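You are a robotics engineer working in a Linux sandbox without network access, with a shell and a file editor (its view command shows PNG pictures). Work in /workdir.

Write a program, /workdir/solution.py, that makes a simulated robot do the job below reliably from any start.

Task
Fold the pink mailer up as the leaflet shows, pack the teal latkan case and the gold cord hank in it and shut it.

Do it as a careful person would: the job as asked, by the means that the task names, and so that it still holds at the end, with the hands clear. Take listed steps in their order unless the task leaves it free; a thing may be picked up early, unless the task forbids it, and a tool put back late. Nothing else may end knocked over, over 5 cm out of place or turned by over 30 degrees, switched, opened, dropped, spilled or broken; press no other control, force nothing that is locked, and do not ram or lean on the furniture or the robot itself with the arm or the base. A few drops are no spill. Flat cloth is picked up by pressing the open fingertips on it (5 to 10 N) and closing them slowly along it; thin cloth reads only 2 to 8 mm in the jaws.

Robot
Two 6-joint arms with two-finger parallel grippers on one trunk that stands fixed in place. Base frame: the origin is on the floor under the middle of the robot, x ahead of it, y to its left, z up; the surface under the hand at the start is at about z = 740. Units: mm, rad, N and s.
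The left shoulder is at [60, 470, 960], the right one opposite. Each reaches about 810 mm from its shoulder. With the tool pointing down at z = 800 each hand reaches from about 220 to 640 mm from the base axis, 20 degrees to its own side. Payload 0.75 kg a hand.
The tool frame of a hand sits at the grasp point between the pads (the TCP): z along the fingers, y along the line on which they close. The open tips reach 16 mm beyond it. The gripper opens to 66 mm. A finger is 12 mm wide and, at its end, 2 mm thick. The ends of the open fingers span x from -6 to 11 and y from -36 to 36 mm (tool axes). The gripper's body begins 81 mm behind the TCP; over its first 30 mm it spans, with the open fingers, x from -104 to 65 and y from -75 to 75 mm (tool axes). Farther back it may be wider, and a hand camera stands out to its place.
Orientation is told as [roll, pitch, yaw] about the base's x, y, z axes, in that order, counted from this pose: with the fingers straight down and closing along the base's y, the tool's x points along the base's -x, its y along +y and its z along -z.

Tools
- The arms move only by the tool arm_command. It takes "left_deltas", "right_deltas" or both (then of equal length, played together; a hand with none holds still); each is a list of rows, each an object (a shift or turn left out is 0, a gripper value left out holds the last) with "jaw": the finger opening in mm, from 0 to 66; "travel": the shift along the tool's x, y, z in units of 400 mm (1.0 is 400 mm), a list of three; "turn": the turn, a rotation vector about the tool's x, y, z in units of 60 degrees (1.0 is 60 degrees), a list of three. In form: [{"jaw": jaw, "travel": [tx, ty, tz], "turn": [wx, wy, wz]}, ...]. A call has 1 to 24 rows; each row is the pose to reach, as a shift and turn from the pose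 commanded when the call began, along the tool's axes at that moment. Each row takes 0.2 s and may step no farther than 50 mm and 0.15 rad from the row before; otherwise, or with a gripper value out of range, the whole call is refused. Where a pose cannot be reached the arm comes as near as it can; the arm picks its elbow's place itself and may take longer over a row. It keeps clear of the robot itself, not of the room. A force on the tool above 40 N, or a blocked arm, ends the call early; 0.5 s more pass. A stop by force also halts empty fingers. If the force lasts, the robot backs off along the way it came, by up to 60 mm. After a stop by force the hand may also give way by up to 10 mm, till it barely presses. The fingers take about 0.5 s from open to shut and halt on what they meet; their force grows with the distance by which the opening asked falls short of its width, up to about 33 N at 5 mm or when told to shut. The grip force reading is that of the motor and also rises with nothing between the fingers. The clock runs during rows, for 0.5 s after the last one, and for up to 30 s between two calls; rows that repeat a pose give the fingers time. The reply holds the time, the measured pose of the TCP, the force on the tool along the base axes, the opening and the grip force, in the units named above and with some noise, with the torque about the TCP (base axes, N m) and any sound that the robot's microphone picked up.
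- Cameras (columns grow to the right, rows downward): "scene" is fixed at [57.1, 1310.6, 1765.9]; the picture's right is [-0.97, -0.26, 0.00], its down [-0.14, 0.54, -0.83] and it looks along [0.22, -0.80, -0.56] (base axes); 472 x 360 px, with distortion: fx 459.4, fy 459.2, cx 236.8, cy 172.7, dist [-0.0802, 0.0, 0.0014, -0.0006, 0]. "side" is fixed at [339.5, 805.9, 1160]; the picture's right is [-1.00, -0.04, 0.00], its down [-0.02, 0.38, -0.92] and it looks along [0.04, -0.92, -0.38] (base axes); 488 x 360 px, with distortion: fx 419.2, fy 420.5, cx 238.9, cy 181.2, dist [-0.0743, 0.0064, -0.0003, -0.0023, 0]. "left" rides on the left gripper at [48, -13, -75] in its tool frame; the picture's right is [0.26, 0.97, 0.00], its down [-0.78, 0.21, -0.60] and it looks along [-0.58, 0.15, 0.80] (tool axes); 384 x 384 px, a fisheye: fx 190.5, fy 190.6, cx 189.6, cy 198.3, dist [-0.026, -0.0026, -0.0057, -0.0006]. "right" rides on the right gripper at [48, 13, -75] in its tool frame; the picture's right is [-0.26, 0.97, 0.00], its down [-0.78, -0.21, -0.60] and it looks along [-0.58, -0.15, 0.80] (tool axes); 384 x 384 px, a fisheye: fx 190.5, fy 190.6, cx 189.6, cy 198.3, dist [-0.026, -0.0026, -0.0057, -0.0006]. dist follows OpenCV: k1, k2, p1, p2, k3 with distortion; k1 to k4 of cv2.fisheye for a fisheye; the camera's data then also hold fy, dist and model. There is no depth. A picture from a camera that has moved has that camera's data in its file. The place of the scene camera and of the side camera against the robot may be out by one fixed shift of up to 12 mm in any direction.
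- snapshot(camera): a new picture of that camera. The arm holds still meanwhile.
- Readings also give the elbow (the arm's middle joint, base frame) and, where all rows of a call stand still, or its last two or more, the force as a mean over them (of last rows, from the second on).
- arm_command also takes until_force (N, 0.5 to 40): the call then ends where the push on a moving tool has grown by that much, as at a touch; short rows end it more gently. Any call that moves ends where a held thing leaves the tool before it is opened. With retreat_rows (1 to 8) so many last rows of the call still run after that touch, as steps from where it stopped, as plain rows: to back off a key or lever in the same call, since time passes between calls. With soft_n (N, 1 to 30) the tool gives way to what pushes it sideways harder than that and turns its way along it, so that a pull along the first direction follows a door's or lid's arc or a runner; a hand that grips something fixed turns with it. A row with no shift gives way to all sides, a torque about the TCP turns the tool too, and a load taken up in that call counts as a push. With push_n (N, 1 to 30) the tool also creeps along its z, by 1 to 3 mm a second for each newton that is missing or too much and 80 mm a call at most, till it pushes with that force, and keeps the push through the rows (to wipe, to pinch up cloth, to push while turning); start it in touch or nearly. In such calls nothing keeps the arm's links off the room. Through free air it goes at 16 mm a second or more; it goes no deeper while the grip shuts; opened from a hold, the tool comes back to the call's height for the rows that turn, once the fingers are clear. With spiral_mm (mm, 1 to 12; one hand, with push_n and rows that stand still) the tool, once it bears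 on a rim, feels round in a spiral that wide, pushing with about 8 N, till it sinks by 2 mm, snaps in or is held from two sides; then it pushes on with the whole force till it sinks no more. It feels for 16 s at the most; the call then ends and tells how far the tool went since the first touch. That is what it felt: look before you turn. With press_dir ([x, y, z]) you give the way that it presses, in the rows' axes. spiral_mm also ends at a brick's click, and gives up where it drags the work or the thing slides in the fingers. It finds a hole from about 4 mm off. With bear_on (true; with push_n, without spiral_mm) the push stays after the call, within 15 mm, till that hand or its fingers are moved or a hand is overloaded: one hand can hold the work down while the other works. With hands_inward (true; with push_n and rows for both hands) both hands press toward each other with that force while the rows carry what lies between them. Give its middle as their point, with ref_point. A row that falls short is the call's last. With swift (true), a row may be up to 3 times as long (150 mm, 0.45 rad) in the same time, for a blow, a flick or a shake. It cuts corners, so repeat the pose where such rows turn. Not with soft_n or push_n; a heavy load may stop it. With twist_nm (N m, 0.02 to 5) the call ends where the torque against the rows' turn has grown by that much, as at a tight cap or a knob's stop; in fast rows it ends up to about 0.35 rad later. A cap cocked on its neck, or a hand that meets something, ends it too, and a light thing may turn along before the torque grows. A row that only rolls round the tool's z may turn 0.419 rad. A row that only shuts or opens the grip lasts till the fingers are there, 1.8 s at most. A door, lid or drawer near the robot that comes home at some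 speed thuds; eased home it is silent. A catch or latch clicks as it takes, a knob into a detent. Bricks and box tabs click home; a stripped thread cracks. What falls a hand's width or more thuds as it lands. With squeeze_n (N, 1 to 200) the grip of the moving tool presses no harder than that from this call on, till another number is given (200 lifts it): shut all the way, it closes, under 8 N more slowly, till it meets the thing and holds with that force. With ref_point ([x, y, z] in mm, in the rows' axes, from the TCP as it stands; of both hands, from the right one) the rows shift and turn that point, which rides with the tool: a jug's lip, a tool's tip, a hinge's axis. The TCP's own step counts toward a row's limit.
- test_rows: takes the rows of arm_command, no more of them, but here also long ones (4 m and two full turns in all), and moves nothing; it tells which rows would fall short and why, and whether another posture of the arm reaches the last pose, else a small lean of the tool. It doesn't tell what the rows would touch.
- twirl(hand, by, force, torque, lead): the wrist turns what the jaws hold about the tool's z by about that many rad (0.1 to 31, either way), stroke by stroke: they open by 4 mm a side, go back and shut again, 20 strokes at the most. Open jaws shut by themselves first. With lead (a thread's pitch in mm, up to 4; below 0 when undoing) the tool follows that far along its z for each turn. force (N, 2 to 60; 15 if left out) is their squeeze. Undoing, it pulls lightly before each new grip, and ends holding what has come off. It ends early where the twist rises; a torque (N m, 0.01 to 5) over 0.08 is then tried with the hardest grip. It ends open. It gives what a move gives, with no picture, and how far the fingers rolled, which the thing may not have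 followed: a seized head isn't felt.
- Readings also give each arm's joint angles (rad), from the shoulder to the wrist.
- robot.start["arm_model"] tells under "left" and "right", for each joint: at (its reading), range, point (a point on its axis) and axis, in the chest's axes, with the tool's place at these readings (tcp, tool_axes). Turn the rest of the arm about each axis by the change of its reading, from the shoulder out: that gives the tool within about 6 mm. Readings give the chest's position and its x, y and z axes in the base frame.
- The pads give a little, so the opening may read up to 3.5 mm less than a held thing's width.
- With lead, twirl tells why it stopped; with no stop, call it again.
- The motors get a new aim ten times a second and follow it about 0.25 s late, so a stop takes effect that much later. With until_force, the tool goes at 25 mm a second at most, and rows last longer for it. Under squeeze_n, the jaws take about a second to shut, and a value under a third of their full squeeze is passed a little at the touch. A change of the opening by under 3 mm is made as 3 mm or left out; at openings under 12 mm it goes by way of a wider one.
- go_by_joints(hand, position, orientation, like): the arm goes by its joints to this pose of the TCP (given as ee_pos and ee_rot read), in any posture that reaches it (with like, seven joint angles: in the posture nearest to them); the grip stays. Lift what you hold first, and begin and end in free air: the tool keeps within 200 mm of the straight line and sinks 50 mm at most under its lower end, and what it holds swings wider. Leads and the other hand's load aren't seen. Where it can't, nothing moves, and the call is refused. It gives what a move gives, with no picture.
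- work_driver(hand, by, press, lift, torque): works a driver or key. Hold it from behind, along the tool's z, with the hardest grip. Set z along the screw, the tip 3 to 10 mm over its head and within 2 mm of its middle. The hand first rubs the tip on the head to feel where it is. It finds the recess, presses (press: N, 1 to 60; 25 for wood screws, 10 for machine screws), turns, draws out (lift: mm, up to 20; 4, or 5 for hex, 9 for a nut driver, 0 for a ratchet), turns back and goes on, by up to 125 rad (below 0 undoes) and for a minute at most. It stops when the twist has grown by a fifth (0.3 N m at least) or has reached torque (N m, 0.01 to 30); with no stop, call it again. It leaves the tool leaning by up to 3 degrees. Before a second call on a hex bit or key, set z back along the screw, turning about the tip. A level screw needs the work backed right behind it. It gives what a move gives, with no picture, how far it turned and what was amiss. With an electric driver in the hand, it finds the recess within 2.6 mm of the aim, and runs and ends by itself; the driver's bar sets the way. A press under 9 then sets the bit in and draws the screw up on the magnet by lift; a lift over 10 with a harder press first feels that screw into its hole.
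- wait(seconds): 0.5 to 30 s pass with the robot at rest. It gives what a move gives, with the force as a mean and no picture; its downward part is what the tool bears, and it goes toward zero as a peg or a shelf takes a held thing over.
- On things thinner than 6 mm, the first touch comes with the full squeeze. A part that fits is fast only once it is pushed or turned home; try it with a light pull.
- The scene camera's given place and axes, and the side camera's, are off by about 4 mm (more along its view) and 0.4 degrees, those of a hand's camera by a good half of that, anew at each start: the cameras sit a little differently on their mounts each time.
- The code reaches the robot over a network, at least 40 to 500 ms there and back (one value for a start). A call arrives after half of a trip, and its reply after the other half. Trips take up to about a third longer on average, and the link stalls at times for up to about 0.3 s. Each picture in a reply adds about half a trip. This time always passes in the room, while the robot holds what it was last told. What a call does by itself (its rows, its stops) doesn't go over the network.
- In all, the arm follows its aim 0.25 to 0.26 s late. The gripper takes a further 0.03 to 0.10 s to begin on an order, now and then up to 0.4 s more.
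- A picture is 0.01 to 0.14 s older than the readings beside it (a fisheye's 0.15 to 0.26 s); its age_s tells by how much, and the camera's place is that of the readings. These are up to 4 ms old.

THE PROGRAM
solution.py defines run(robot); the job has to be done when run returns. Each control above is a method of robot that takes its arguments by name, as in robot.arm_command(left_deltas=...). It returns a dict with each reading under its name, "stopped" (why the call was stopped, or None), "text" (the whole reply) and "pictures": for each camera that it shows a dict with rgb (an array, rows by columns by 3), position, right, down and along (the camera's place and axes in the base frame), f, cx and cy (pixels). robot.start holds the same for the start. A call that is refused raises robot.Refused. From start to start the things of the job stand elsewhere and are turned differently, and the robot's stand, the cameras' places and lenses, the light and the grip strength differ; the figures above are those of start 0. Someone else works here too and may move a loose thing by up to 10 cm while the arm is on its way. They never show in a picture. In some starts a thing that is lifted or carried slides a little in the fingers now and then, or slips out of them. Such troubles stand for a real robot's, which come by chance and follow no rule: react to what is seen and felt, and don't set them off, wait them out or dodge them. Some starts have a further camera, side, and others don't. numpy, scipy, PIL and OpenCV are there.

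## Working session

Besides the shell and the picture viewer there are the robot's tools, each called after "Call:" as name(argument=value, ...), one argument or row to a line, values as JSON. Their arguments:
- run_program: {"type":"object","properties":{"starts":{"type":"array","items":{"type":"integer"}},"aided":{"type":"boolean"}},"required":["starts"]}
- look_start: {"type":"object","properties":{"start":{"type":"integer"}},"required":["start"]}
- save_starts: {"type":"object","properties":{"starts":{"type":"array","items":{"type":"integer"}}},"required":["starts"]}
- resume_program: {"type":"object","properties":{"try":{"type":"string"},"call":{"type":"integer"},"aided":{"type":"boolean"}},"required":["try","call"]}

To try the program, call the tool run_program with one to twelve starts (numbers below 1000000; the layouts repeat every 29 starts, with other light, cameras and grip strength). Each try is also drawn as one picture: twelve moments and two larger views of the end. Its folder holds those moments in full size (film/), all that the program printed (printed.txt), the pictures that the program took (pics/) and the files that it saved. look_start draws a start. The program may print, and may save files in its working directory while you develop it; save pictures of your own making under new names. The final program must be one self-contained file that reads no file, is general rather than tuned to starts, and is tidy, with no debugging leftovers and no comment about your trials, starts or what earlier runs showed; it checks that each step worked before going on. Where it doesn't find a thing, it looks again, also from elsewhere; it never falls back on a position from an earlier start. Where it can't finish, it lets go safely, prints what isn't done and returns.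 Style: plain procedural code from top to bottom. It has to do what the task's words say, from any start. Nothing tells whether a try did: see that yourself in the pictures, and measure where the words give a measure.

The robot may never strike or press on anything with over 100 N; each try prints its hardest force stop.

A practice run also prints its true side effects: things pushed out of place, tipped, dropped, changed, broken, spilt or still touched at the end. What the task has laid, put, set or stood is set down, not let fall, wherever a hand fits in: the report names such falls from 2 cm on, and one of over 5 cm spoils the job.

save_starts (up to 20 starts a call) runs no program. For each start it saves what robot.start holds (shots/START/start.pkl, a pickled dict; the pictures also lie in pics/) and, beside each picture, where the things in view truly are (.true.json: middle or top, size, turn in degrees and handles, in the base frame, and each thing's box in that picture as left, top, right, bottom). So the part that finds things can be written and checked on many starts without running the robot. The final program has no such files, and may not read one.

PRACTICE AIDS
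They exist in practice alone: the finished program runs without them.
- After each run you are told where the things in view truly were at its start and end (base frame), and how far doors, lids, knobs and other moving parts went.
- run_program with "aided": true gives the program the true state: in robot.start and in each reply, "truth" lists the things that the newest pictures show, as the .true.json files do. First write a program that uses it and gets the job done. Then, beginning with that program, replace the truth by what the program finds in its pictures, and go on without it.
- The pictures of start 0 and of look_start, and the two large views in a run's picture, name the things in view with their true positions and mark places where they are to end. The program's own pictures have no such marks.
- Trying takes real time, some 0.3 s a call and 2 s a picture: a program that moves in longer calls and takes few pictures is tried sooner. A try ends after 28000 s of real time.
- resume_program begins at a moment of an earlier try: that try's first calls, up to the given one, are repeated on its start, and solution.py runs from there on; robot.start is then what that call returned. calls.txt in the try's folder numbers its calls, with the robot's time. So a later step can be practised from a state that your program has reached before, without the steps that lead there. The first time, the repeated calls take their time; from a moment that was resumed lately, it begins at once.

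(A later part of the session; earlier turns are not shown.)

```bash
cd /workdir && wc -l src/*.py && cat src/motion.py
```

```text
   61 src/calib.py
  120 src/dev.py
  135 src/fold.py
   26 src/kin.py
   74 src/model.py
   73 src/motion.py
  489 total
import re
import numpy as np
from kin import *
HANDS=('left','right'); SIDE={'left':1,'right':-1}
SAG=np.array([0,18,5.5,0,.5,0])/1000; DRAG=np.array([4.5,16,11.5,7,7,6])/1000
SOFT=np.array([5.9,4.9,3.0,15,6.2,40])/1e6
W={}; CHECK=[None]
class Stopped(Exception): pass
def log3(R): return Rot.from_matrix(R).as_rotvec()
def joints(h): return np.array(W['read'][h+'_joint angles'])[J6]
def begin(robot):
    W.update(robot=robot,read=robot.start)
    for h in HANDS:
        a=mkarm(robot.start,h); W[h]=a
        a.update(off=np.zeros(6),q=a['at'].copy(),way=np.zeros(6),cmd=fk(a,a['at']),jaw=66.,bias=np.zeros(6))
def where(h): return fk(W[h],joints(h)+W[h]['off'])
def aim(h): return fk(W[h],W[h]['q']+W[h]['off'])
def home(h,p,R):
    a=W[h]; q,e=ik(a,np.array(p,float),R,a['q']); 
    r=W['robot'].go_by_joints(hand=h,position=[float(x) for x in p],orientation=[float(x) for x in Rot.from_matrix(R@R0.T).as_euler('xyz')]); W['read']=r
    a.update(q=q,cmd=(np.array(p,float),R),way=np.zeros(6))
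def rows_for(h,path):
    a=W[h]; out=[]
    for p,R,jaw,F in path:
        q,e=ik(a,p,R,a['q']+a['off']); q=q-a['off']
        if e>1e-3 or (q<a['rng'][:,0]+.02).any() or (q>a['rng'][:,1]-.02).any() or q[2]<.3: raise RuntimeError(f'{h} cannot reach {p.round()} {q.round(2)} {e}')
        bend=SOFT*(F@fk(a,q,True)[2][:3]); a['way']=np.clip(a['way']+(q+bend-a['q']-a.get('bend',0))/.002,-1,1); a.update(q=q,bend=bend,push=F)
        if jaw is not None: a['jaw']=jaw
        out.append((*fk(a,q+bend-SAG-a['bias']+DRAG*a['way']),a['jaw']))
    return out
def play(paths,**kw):
    n=max(len(p) for p in paths.values())
    if W.get('check'): CHECK[0](paths)
    C={h:rows_for(h,list(paths[h])+[paths[h][-1]]*(n-len(paths[h]))) if h in paths else [(*W[h].get('goal',W[h]['cmd']),W[h]['jaw'])]*n for h in HANDS}
    for h in HANDS: W[h]['goal']=C[h][-1][:2]
    i=0
    while i<n:
        last={h:W[h]['cmd'] for h in HANDS}; D={h:[] for h in HANDS}; at=[]
        for m in range(i,n):
            k=int(max(max(np.linalg.norm(C[h][m][0]-last[h][0])/48,np.linalg.norm(log3(last[h][1].T@C[h][m][1]))/.145) for h in C))+1
            for h in C:
                p,R,j=C[h][m]; p0,Ra=last[h]
                D[h]+=[(p0+(p-p0)*(t+1)/k,Ra@rv(log3(Ra.T@R)*(t+1)/k),j) for t in range(k)]; last[h]=(p,R)
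            at+=[m]*(k-1)+[m+1]
        size=-(-len(at)//-(-len(at)//24)); arg={}
        for h in D:
            p0,Ra=W[h]['cmd']
            arg[h+'_deltas']=[dict(jaw=float(j),travel=(Ra.T@(p-p0)/400).tolist(),turn=(log3(Ra.T@R)/(np.pi/3)).tolist()) for p,R,j in D[h][:size]]
            W[h]['cmd']=D[h][size-1][:2]
        r=W['robot'].arm_command(**arg,**kw); W['read']=r
        if r['stopped']:
            print('STOPPED',r['stopped'][:70])
            for h in D: W[h]['cmd']=pose(r,h)
            if 'left the tool' in r['stopped']:
                row=int(re.search(r'row (\d+)',r['stopped'])[1]); i=min(at[row-3] if row>2 else i,n-1); continue
            for h in D: W[h].update(q=joints(h)+SAG,push=np.zeros(3),bend=0,goal=W[h]['cmd'])
            raise Stopped(r['stopped'])
        i=at[size-1]
    return r
def route(h,pts,step=25,turn=.1):
    """pts: list of (p,R[,jaw[,step]])"""
    p0,Ra=aim(h); out=[]; F0=W[h].get('push',np.zeros(3))
    for w in pts:
        p,R=np.array(w[0],float),w[1]; jaw=w[2] if len(w)>2 else None; st=w[3] if len(w)>3 else step
        F=w[4] if len(w)>4 else np.zeros(3)
        r=log3(Ra.T@R); k=int(max(np.linalg.norm(p-p0)/st,np.linalg.norm(r)/turn,np.linalg.norm(F-F0)/6))+1
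        out+=[(p0+(p-p0)*(i+1)/k,Ra@rv(r*(i+1)/k),jaw,F0+(F-F0)*(i+1)/k) for i in range(k)]; p0,Ra,F0=p,R,F
    return out
def go(h,*pts,step=25,**kw): return play({h:route(h,pts,step)},**kw)
def both(L,Rr,step=25,**kw): return play({'left':route('left',L,step),'right':route('right',Rr,step)},**kw)
def snap(c):
    r=W['robot'].snapshot(camera=c); W['truth']=r.get('truth'); return r['pictures'][c]
def deg(*e): return eul(np.radians(e))
```

```bash
cd /workdir && cat src/dev.py && cat src/fold.py && cat solution.py
```

```text
import pickle,os
from calib import *
np.set_printoptions(precision=1,suppress=True,linewidth=200)
SHORT={'front wall':'front','back wall':'back','lid':'lid','tuck flap':'tuck'}
for s,k in (('left','L'),('right','R')):
    for a,b in (('front ear','fear'),('back ear','bear'),('outer wall','outer'),('wall top','top'),('inner wall','inner'),('lid wing','wing')): SHORT[s+' '+a]=b+k
def tru(r=None):
    t=(r or W['read']).get('truth') or []; t=t['things'] if isinstance(t,dict) else t
    return {x['name']:x for x in t}
def tbox(r=None):
    T=tru(r); m=T['pink mailer']; y=np.radians(m['yaw']+90); A=[];Bb=[]
    for n,p in (('left outer wall',(0,93.3)),('right outer wall',(0,-93.3)),('front wall',(-56.5,0)),('back wall',(56.5,0))):
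        if 'pink mailer '+n in T: A.append(p);Bb.append(T['pink mailer '+n]['pivot'][:2])
    if len(A)==4:
        A=np.array(A);Bb=np.array(Bb); c=Bb.mean(0); Bb=Bb-c; y2=np.arctan2((A[:,0]*Bb[:,1]-A[:,1]*Bb[:,0]).sum(),(A*Bb).sum()); return np.r_[c,y2]
    return np.array([m['centre'][0],m['centre'][1],y])
def tang(r=None):
    W.setdefault('tang',{}).update({SHORT[n[12:]]:t['now'] for n,t in tru(r).items() if 'now' in t and n[12:] in SHORT}); return W['tang']
def tlocate():
    if isinstance(W['robot'].r,Fake): return
    W['box'][:3]=tbox()+W['delta']
def B(u,v,z=0):
    o,R=boxframe(W['box']); return o+R@np.array([u,v,z-1.3])
def inbox(p):
    o,R=boxframe(W['box']); return R.T@(p-o)+[0,0,1.3]
def tip(f,jaw): return np.array([2.5,f*jaw/2,17.])
def T(s,u,v,z,lu=0,lv=0,spin=0,jaw=0,f=0,step=25,push=(0,0,0)):
    """tool pose of the hand on side s, given for the left side and mirrored"""
    R=boxframe(W['box'])[1]@rv(np.radians([-lv*s,lu,0]))@rv([0,0,np.radians(spin*s)])@R0
    return (B(u,v*s,z)-R@tip(f*s,jaw),R,jaw,step,boxframe(W['box'])[1]@(np.array(push)*[1,s,1]))
HAND={1:'left',-1:'right'}
def mv(s,*pts,**kw): return go(HAND[s],*[T(s,*p) for p in pts],**kw) if s else mv2(pts,**kw)
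def mv2(L,Rr=None,**kw): return both([T(1,*p) for p in L],[T(-1,*p) for p in (Rr or L)],**kw)
def rep(tag,*hs):
    if isinstance(W['robot'].r,Fake): return print('#',W['robot'].n,tag,end='; ')
    mark(); r=W['read']; s=f'#{W["robot"].n} {tag}:'
    for sd,f in hs:
        h=HAND[sd]; p,R=where(h); j=r[h+'_grip_width']; s+=f' {h[0]} tip{inbox(p+R@tip(f*sd,j))} e{p-aim(h)[0]} F{np.array(r[h+"_force"])} j{j}'
    m=tru().get('pink mailer'); A={k:round(v) for k,v in tang().items()}; a=' '.join(f'{k}={v}' for k,v in sorted(A.items()) if v!=W.get('said',{}).get(k,0))
    if m: b=tbox(); s+=f' box({b[0]:.0f},{b[1]:.0f},{np.degrees(b[2]):.1f})'+(f' z{m["centre"][2]:.0f} tilt{m.get("tilt")}' if m.get('tilt') or m['centre'][2]>742.5 else '')
    print(s,a,W.pop('heard','')); W['said']=A
class Counted:
    def __init__(s,r,n): s.r=r; s.n=n; s.start=r.start; s.Refused=r.Refused
    def __getattr__(s,k):
        def f(**kw):
            r=getattr(s.r,k)(**kw); s.n+=1
            if 'left_ee_pos' in r: W['read']=r
            for l in r['text'].split('\n'):
                if any(w in l for w in ('sound','heard','short','click','thud','reach','near')): W['heard']=W.get('heard','')+f' [{s.n}: {l[:150]}]'
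            W['clicks']=W.get('clicks',0)+sum(l.count('click') for l in r['text'].split('\n') if l.startswith('heard'))
            W['last']=r; mark()
            return r
        return f
def devbegin(robot): begin(Counted(robot,0)); W['check']=True
def resume(robot,run,n):
    import glob
    W.update(pickle.load(open(glob.glob(f'/workdir/runs/{run}*')[0]+f'/st/{n}.pkl','rb'))); W['robot']=Counted(robot,n); W['check']=True
def mark():
    os.makedirs('st',exist_ok=True); pickle.dump({k:v for k,v in W.items() if k not in('robot','last')},open(f'st/{W["robot"].n}.pkl','wb'))
def shot(*cams):
    for c in cams:
        cam=snap(c); os.makedirs('shots',exist_ok=True)
        pickle.dump(dict(cam=cam,name=c,q=joints(c) if c in HANDS else None,ang=dict(tang()),box=W['box'].copy(),tbox=tbox(),truth=tru(),W={k:W[k] for k in ('left','right','delta')},read=W['read']),open(f'shots/{W["robot"].n}.pkl','wb'))
# ---- clearance checker
def hand_boxes(jaw):
    Bx=[('rail',(-30,30),(-75,75),(-112,-81)),('d405',(-104,-30),(-24,24),(-135,-83)),('eye',(30,65),(-13-14,13+14),(-95,-68)),('motor',(-35,35),(-35,35),(-235,-112))]
    for s in (1,-1):
        for x,y,z in (((-27,32),(5,27),(-81,-45)),((-20,18),(3,23),(-45,-25))): Bx.append(('fing',x,tuple(sorted(s*(jaw/2+np.array(y)))),z))
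    return [b[0] for b in Bx],np.array([b[1:] for b in Bx],float)
def cloud(Bx):
    P=[]
    for b in Bx:
        g=np.stack(np.meshgrid(*[np.linspace(a,c,int((c-a)/18)+2) for a,c in b]),-1).reshape(-1,3); P.append(g)
    return np.vstack(P)
def bdist(P,Bx):
    d=np.abs(P[:,None]-Bx.mean(2))-(Bx[:,:,1]-Bx[:,:,0])/2
    return np.linalg.norm(np.maximum(d,0),axis=2)+np.minimum(d.max(2),0)
def panel_points():
    out={}
    for n,p in PANELS.items():
        Q=p['poly']; lo,hi=Q.min(0),Q.max(0); G=[(u,v,0) for u in np.arange(lo[0],hi[0],14) for v in np.arange(lo[1],hi[1],14) if cv2.pointPolygonTest(Q[:,:2].astype(np.float32),(u,v),False)>=0]
        out[n]=np.vstack([G]+[np.linspace(a,b,int(np.linalg.norm(b-a)/10)+2) for a,b in zip(Q,np.roll(Q,-1,0))])
    return out
PP=panel_points()
def check(paths):
    n=max(len(p) for p in paths.values()); worst={}; q={h:W[h]['q']+W[h]['off'] for h in HANDS}; jaw={h:W[h]['jaw'] for h in HANDS}
    PX=None
    if 'box' in W:
        F=frames({**tang(),**W.get('assume',{})}); o,RB=boxframe(W['box']); PX=np.vstack([o+(PP[k]@F[k][0].T+F[k][1])@RB.T for k in PP]); PN=[k for k in PP for _ in PP[k]]
    def note(k,d,i):
        if d<worst.get(k,(1e9,))[0]: worst[k]=(round(float(d),2 if 'q4' in k else None),i)
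    for i in range(n):
        S={}
        for h in HANDS:
            if h in paths:
                p,R,j=paths[h][min(i,len(paths[h])-1)][:3]; jaw[h]=jaw[h] if j is None else j; q[h],e=ik(W[h],p,R,q[h]); note(h[0]+' q4',abs(q[h][4]),i)
            else: p,R=aim(h)
            S[h]=(p,R,*hand_boxes(jaw[h]))
        if i%2 and i<n-1: continue
        for h in paths:
            p,R,N,Bx=S[h]; C=p+cloud(Bx)@R.T; note(h[0]+' table',C[:,2].min()-740,i); note(h[0]+' platform',np.maximum(C[:,0]-180,C[:,2]-833).min(),i)
            p2,R2,N2,B2=S[HANDS[1-HANDS.index(h)]]; D=bdist((C-p2)@R2,B2); note('hands '+N2[D.min(0).argmin()],D.min(),i)
            if PX is not None:
                D=bdist((PX-p)@R,Bx); a,b=np.unravel_index(D.argmin(),D.shape); note(f'{h[0]} {N[b]}-{PN[a]}',D.min(),i)
    bad={k:v for k,v in worst.items() if v[0]<(.3 if 'q4' in k else 12 if 'hands' in k else -20 if 'fing-inner' in k else 1 if 'fing' in k else 6)}
    if bad: print(f'\n   near at #{W["robot"].n+1} of {n} rows:',bad)
CHECK[0]=check
class Fake:
    """kinematic stand-in for dry runs"""
    Refused=Exception
    def __init__(s,start): s.start=start
    def arm_command(s,**kw):
        r=dict(W['read']); r['stopped']=None; r['text']=''
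        for h in HANDS:
            q=np.zeros(7); q[J6]=W[h]['q']; r[h+'_joint angles']=q; r[h+'_grip_width']=W[h]['jaw']
        return r
    def wait(s,**kw): return s.arm_command()
    def snapshot(s,camera): return dict(s.arm_command(),pictures={camera:None})
def assume(**k):
    if isinstance(W['robot'].r,Fake): W['assume']={**W.get('assume',{}),**k}
from dev import *
def cs(a): return np.array([np.cos(np.radians(a)),np.sin(np.radians(a))])
def drag(goal,u=0,v=110,lv=15,spin=0,lu=0):
    mv2([(u,v,100,lu,lv,spin,0),(u,v,7,lu,lv,spin,0),(u,v,-.5,lu,lv,spin,0,0,4)])
    b0=W['box'].copy(); L=[];Rr=[]
    for t in np.linspace(0,1,12)[1:]:
        W['box'][:3]=b0[:3]+t*(np.array(goal)-b0[:3]); L.append(T(1,u,v,-.5,lu,lv,spin,0,0,15)); Rr.append(T(-1,u,v,-.5,lu,lv,spin,0,0,15))
    both(L,Rr)
    mv2([(u,v,100,lu,lv,spin,0)]); tlocate(); rep('dragged')
def hold(s,u,v,lu=0,lv=20,spin=0,push=(0,0,-16)):
    mv(s,(u,v,100,lu,lv,spin,0),(u,v,9,lu,lv,spin,0),(u,v,2.8,lu,lv,spin,0,0,4),(u,v,2.8,lu,lv,spin,0,0,4,push)); W['held']=(u,v,100,lu,lv,spin,0)
    rep('hold',(s,0))
def unhold(s): mv(s,W['held'][:2]+(5,)+W['held'][3:],W['held'],(0,150,110,0,15,W['held'][5],0))
def park(s,*spins): mv(s,*[(15,150,125,0,15,sp,0) for sp in spins or (0,)])
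def flap_pose(u,v,out,side=0,lu=0):
    c,n=cs(out)
    return lambda xz,lv=12,st=6,j=30,F=(0,0): (u-n*xz[0],v+c*xz[0],xz[1]+1.4,-n*(lv-4)+lu,c*lv+side,out,j,1,st,(-n*F[0],c*F[0],F[1]))
def lift_edge(s,name,P,L,first,N=7,jaw=30):
    for k in (1,1.3,1.6):
        mv(s,P((L+10,100),12,25,jaw),P((L+10,6),12,25,jaw),P((L+10,-1.4),12,4,jaw,(0,-2)),P((L-2,-1.4),12,5,jaw,(-3,-2)),P((L-2,-1.4),12,5,jaw,(-N*k,-1))); rep('push',(s,1),(-s,0))
        mv(s,*[P((L-2)*cs(a)-[0,1.4],12,8,jaw,-N*k*np.interp(a,[10,45],[1,.5])*cs(a)+N/6*cs(a+90)) for a in (1,2.5,4,6,8,*range(11,first+1,4))]); rep('lifted',(s,1),(-s,0))
        mv(s,*[P((L+14)*cs(a),12,12,jaw) for a in np.linspace(first-10,8,5)]); tlocate(); rep('free'); shot(HAND[s])
        if isinstance(W['robot'].r,Fake) or tang()[name]>10: break
def sweep(P,L,last,d,jaw=30,lean=28,force=2):
    path=[]
    for a in range(8,last+1,4):
        xz=L*cs(a)-d*cs(max(a,72)); path.append(P((xz[0],max(xz[1],1) if a<90 else xz[1]),np.interp(a,[72,150],[12,lean]),8,np.interp(a,[60,110],[jaw,30]),force*np.interp(a,[15,40,90,180],[0,.6,1,1.6])*cs(a+90)))
    return path
def overfold(s,P,L,last,dwell=0,jaw=30,lean=28):
    path=sweep(P,L,last,.28*L,jaw,lean)
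    mv(s,*path[::2],path[-1]); rep('over',(s,1),(-s,0))
    if dwell: W['robot'].wait(seconds=dwell)
    mv(s,*[p[:8]+(14,) for p in path[:16:-4]],P((L+4)*cs(65),12,14),P((L*.6,100),12,25)); tlocate(); rep('free'); shot(HAND[s])
def crease(s,name,u,v,out,L,first,last,dwell=0):
    P=flap_pose(u,v,out); lift_edge(s,name,P,L,first); overfold(s,P,L,last,dwell)
def ear_grip(s,a,jaw,back=0,step=8,push=(0,0,0),tilt=12):
    """pose that grips the back ear while the back wall stands at a degrees"""
    RB=boxframe(W['box'])[1]; Q=rv([0,-np.radians(a),0])@rv([-s*np.radians(tilt),0,0])
    R=RB@Q@rv([0,np.radians(W['grip'][0]),0])@rv([0,0,W['grip'][1]*s])@R0
    return (B(56.5,s*90,1.4)+RB@Q@[38,0,32]+RB@[-.35*back,0,back],R,jaw,step,RB@np.array(push))
def raise_back(s,a0,a1,rel=38,spin=0,push=0):
    h=HAND[s]; W['grip']=(rel,np.radians(spin))
    go(h,ear_grip(s,a0,56,60,25),ear_grip(s,a0,56,0,15)); go(h,ear_grip(s,a0,0)); rep('gripped',(s,0))
    go(h,ear_grip(s,a0,0,0,8,(0,0,-push)),*[ear_grip(s,a,0,0,8,(0,0,-push)) for a in np.linspace(a0,a1,12)]); rep('raised',(s,0),(-s,0))
def leave_back(s,a1,a0):
    h=HAND[s]
    if a0!=a1: go(h,*[ear_grip(s,a,0) for a in np.linspace(a1,a0,6)])
    go(h,ear_grip(s,a0,56)); go(h,ear_grip(s,a0,56,70,25)); tlocate(); rep('left')
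def front_ear(s,dwell=14):
    def P(a,r=33,z=44,j=56,st=9): return (-62+r*cs(a)[1],90+r*cs(a)[0],z,-8,10,90,j,-1,st)
    park(s,90); hold(-s,-20,30,0,20,0,(0,0,-16)); mv(-s,(-20,30,2.8,-17,20,0,0,0,4,(-2,0,-16))); assume(front=78)
    mv(s,P(-32,38,110,56,25),P(-32,38,44,56,20),*[P(a) for a in range(-15,136,15)],(-39.5,62,44,-8,10,90,42,-1,6),(-39.5,62,44,-8,10,90,30,-1,6),(-39.5,62,44,-8,10,90,30,-1,6)); rep('pushed',(s,-1),(-s,0))
    W['robot'].wait(seconds=dwell); rep('held')
    mv(s,P(135),*[P(a,st=14) for a in range(110,59,-25)],P(60,36,110,56,25)); assume(**{'fear'+'RL'[s>0]:88})
    mv(-s,(-20,30,2.8,0,20,0,0,0,4,(0,0,-10))); unhold(-s); park(s,0); assume(front=87); tlocate(); rep('free')
def front_wall(last=136):
    P=flap_pose(-56.5,42,90,18); park(1,0,90)
    mv2([P((74,100),12,25,66),P((74,6),12,25,66)],[(96,40,100,-10,15,0,0),(96,40,32,-10,15,0,0),(96,40,17,-10,15,0,0,0,4)]); rep('seesaw',(1,1),(-1,0))
    mv(1,P((68,1),12,6,66),P((56,1),12,4,66)); rep('under',(1,1))
    mv(-1,(96,40,32,-10,15,0,0,0,4),(60,40,50,-5,18,0,0),(17,37,18,0,20,0,0),(17,37,2.8,0,20,0,0,0,3),(17,37,2.8,0,20,0,0,0,4,(-2,0,-18))); W['held']=(17,37,100,0,20,0,0); rep('held',(1,1),(-1,0)); assume(front=18)
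    if tang()['front']<6 and not isinstance(W['robot'].r,Fake): return
    path=sweep(P,62,last,21,66,18,4)[2:]
    mv(1,*path[::2],path[-1]); rep('sweep',(1,1),(-1,0)); W['robot'].wait(seconds=20); rep('held',(1,1))
    mv(1,*[p[:8]+(14,) for p in path[:8:-4]],P((66)*cs(50),12,14),P((60,100),12,25)); assume(front=87); unhold(-1); tlocate(); rep('free')
def set_tops(u=6):
    LR=((1,1),(-1,1)); P=flap_pose(u,160,0,0,0); L=63; N=8; jaw=30
    mv(0,P((L+10,100),12,25,jaw),P((L+10,6),12,25,jaw),P((L+10,-1.4),12,4,jaw,(0,-2)),P((L-2,-1.4),12,5,jaw,(-3,-2)),P((L-2,-1.4),12,5,jaw,(-N,-1)))
    mv(0,*[P((L-2)*cs(a)-[0,1.4],12,8,jaw,-N*np.interp(a,[10,45],[1,.5])*cs(a)+N/6*cs(a+90)) for a in (1,2.5,4,6,8,*range(11,61,4))]); rep('lifted',*LR)
    mv(0,*[P((L+14)*cs(a),12,12,jaw) for a in np.linspace(50,8,5)]); tlocate(); rep('free')
    path=sweep(P,63,76,24); mv(0,*path[::2],path[-1]); assume(innerL=80,innerR=80)
    Q=lambda v,z,lv,j,F=0,H=0,st=6:(u,v,z,0,lv,0,j,-1,st,(0,-H,-F))
    mv(0,Q(142,25,8,28),Q(142,8,6,27),Q(142,2.8,4,27,0,0,3),Q(142,2.8,4,27,14)); rep('planted',*LR); assume(innerL=30,topL=80,innerR=30,topR=80)
    mv(0,*[Q(142,2.8,lv,j,15,H) for lv,j,H in ((4,20,5),(-3,19,7),(-10,18,10),(-17,15,14),(-23,12,18)) for _ in range(4)]); rep('pushed',*LR)
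    W['robot'].wait(seconds=25); rep('dwell',*LR)
    mv(0,Q(142,2.8,-23,14,10,0),Q(140,2.8,-15,28,6),Q(138,3,-5,44,2),Q(136,8,2,54)); mv(0,Q(136,30,5,56,st=15),Q(136,100,5,56,st=25)); tlocate(); rep('open')
    assume(innerL=12,innerR=12,topL=70,topR=70)
def hold_back(s):
    raise_back(s,30,91,60,-179,12); assume(back=88); a=91
    for i in range(3):
        e=88.5-{**tang(),**W.get('assume',{})}['back']
        if abs(e)<1.5: break
        a+=e; go(HAND[s],ear_grip(s,a,0,0,8,(0,0,-12))); rep('trim',(s,0))
    tlocate()
def pinch_side(s):
    P=wall_pose; n=W.get('clicks',0)
    for z,lv,j in ((30,15,19),(29,8,14),(28,3,10),(28,3,0)):
        mv(s,*[P(0,z,lv,j)]*3); rep('pinch',(s,1))
        if W.get('clicks',0)>n: return True
    for lv,F in ((-2,8),(-8,12),(-14,15)):
        mv(s,*[P(-2,28,lv,0,(0,-F),0)]*2); rep('rock',(s,0))
        if W.get('clicks',0)>n: return True
def stand_side(s,u=0,lu=0,top=74,dwell=6):
    k='RL'[s>0]; P=flap_pose(u,160,0,0,lu/4); lift_edge(s,'inner'+k,P,63,60,8)
    path=sweep(P,63,76,24); mv(s,*path[::2],path[-1]); g=path[-1]; assume(**{'inner'+k:78})
    mv(s,*[g[:6]+(j,)+g[7:9] for j in (22,14,6,0,0,0)]); rep('gripped',(s,0))
    def G(a,jaw=0,out=0,F=1):
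        t=a/top; lv=12-36*t; xz=69*cs(a+1)+(37+out)*cs(90-lv)
        return (u,93.3+xz[0],xz[1]+1.4,lu*min(1,.25+1.5*t),lv,0,jaw,0,8+out,(0,*(F*(2.5*cs(a+90)-4*t*cs(a)))))
    mv(s,*[G(a) for a in np.linspace(0,top,12)]); rep('raised',(s,0),(-s,0)); shot('side'); assume(**{'inner'+k:40,'outer'+k:40})
    W['robot'].wait(seconds=dwell)
    mv(s,*[G(a,0,0,0) for a in np.linspace(top,42,5)],G(42,36,0,0),G(42,36,45,0)); tlocate(); rep('free'); shot(HAND[s])
def wall_pose(v,z,lv,jaw,F=(0,0),f=1,st=6): return (-30,93.3+v,z,np.interp(lv,[5,20],[-12,-8]),lv,0,jaw,f,st,(0,*F))
def roll_side(s,a0):
    P=wall_pose; C=69*cs(a0+1)+[0,1.4]
    mv(s,P(*C+[50,70],45,50,f=-1,st=25),P(*C+[40,36],45,50,f=-1,st=20),*[P(*C+40*cs(b),45,50,f=-1,st=8) for b in range(70,156,12)]); rep('straddle',(s,1))
    mv(s,*[P(*np.interp(a,[a0,90],[56,46])*cs(a)+2*cs(a-90),45,50,(-3*(a-a0)/(90-a0),0)) for a in np.linspace(a0,90,12)]); rep('upright',(s,1))
    mv(s,*[P(-1,z,lv,j,(-f,-F)) for z,lv,j,f,F in ((44,50,44,3,0),(40,54,34,3,0),(35,56,30,3,10))]); rep('touch',(s,1))
def press_top(s,dwell=10):
    P=wall_pose
    mv(s,*[P(-1,34,lv,j,(-6,-F)) for lv,j,F in ((53,26,20),(50,22,28),(45,19,30))]); rep('press',(s,1))
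    mv(s,P(-1,34,40,16,(-6,-30))); W['robot'].wait(seconds=dwell); rep('pressed',(s,1))
    mv(s,*[P(-1,z,lv,j,(-2,-F)) for z,lv,j,F in ((36,40,28,10),(38,36,32,0),(39,28,28,0),(40,20,23,0),(40,14,19,0))]); rep('rolled',(s,1))
def click_side(s):
    P=wall_pose; n=W.get('clicks',0)
    mv(s,*[P(-2,40,14,j,f=0) for j in (10,0,0,0)]); rep('clamp',(s,0))
    for lv,F in ((9,12),(4,18),(-2,20),(-9,22),(-16,22),(-22,22)):
        mv(s,P(-1,39,lv,0,(5*(lv<6),-F),0)); rep(f'lean{lv}',(s,0))
        if W.get('clicks',0)>n: break
    else: W['robot'].wait(seconds=8); rep('dwell',(s,0))
    return W.get('clicks',0)>n or isinstance(W['robot'].r,Fake)
def hold_wall(s,push=18):
    P=wall_pose
    mv(s,P(-2,42,0,0,f=0),P(-2,42,0,20,f=0),P(-2,42,0,20,f=0),P(-2,42,12,20,f=0)); mv(s,*[P(-2,42,12,j,f=0) for j in (10,0,0)],P(-2,41,8,0,(0,-push),0)); rep('holds wall',(s,0))
def raise_outer(s,u=0,lu=0,last=78,dwell=10):
    def P(xz,F=(0,0),st=6,lv=42): return (u,93.3+xz[0],xz[1]+1.4,lu,lv,0,0,0,st,(0,*F))
    mv(s,P((100,100),st=25),P((76,6),st=25),P((76,1),st=4),P((65,1),(-4,0),4)); rep('push',(s,0),(-s,0))
    path=[P(63*cs(a)+[np.interp(a,[0,50],[2,4]),np.interp(a,[0,10,50],[1,-1,-6])],(-np.interp(a,[0,45,70],[5,3,1.5]),0),8) for a in (2,4,7,*range(last%6+6,last+1,6))]
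    mv(s,*path); rep('raised',(s,0),(-s,0)); W['robot'].wait(seconds=dwell)
    mv(s,*[p[:9] for p in path[::-2][:4]],P((75,35),st=12),P((100,100),st=25)); tlocate(); rep('free')
def roll(s,a0):
    P=wall_pose
    mv(s,P(110,90,45,60,st=25),P(88,32,45,60,st=20),P(44,31,45,60,st=8)); rep('straddle',(s,1))
    mv(s,P(30,40,45,60),P(12,45,45,60),P(3.5,44,45,60)); rep('upright',(s,1))
    mv(s,P(3.5,38,38,62),P(3.5,33,30,62),P(3.5,32,22,62)); rep('over',(s,1))
    mv(s,*[P(np.interp(j,[20,56],[1.5,3]),32,22,j) for j in range(56,23,-4)]); rep('hooked',(s,1)); assume(**{'outer'+'RL'[s>0]:90,'top'+'RL'[s>0]:80,'inner'+'RL'[s>0]:80})
import sys; sys.path.insert(0,'/workdir/src')
from fold import *
def run(robot):
    resume(robot,'057',58); s=1; L=62; jaw=66; N=12
    P=flap_pose(-56.5,32,90,0)
    mv(s,P((L+10,100),12,25,jaw),P((L+10,6),12,25,jaw),P((L+6,-1.4),12,4,jaw,(0,-5))); rep('down',(s,1))
    mv(s,P((L-1,-1.4),12,3,jaw,(-5,-5))); rep('touch',(s,1))
    mv(s,P((L-1,-1.4),12,3,jaw,(-N-3,-5))); rep('push',(s,1),(-s,0))
    mv(s,P((L-1,-1.4),12,3,jaw,(-N,0))); rep('unload',(s,1))
    for z in (0,2,4,7,11,16,22):
        a=np.degrees(np.arcsin((z+1.4)/L)); mv(s,P(((L-1)*cs(a)[0],z),12,1.5,jaw,-N*cs(a)+2*cs(a+90))); rep(f'z{z}',(s,1))
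```

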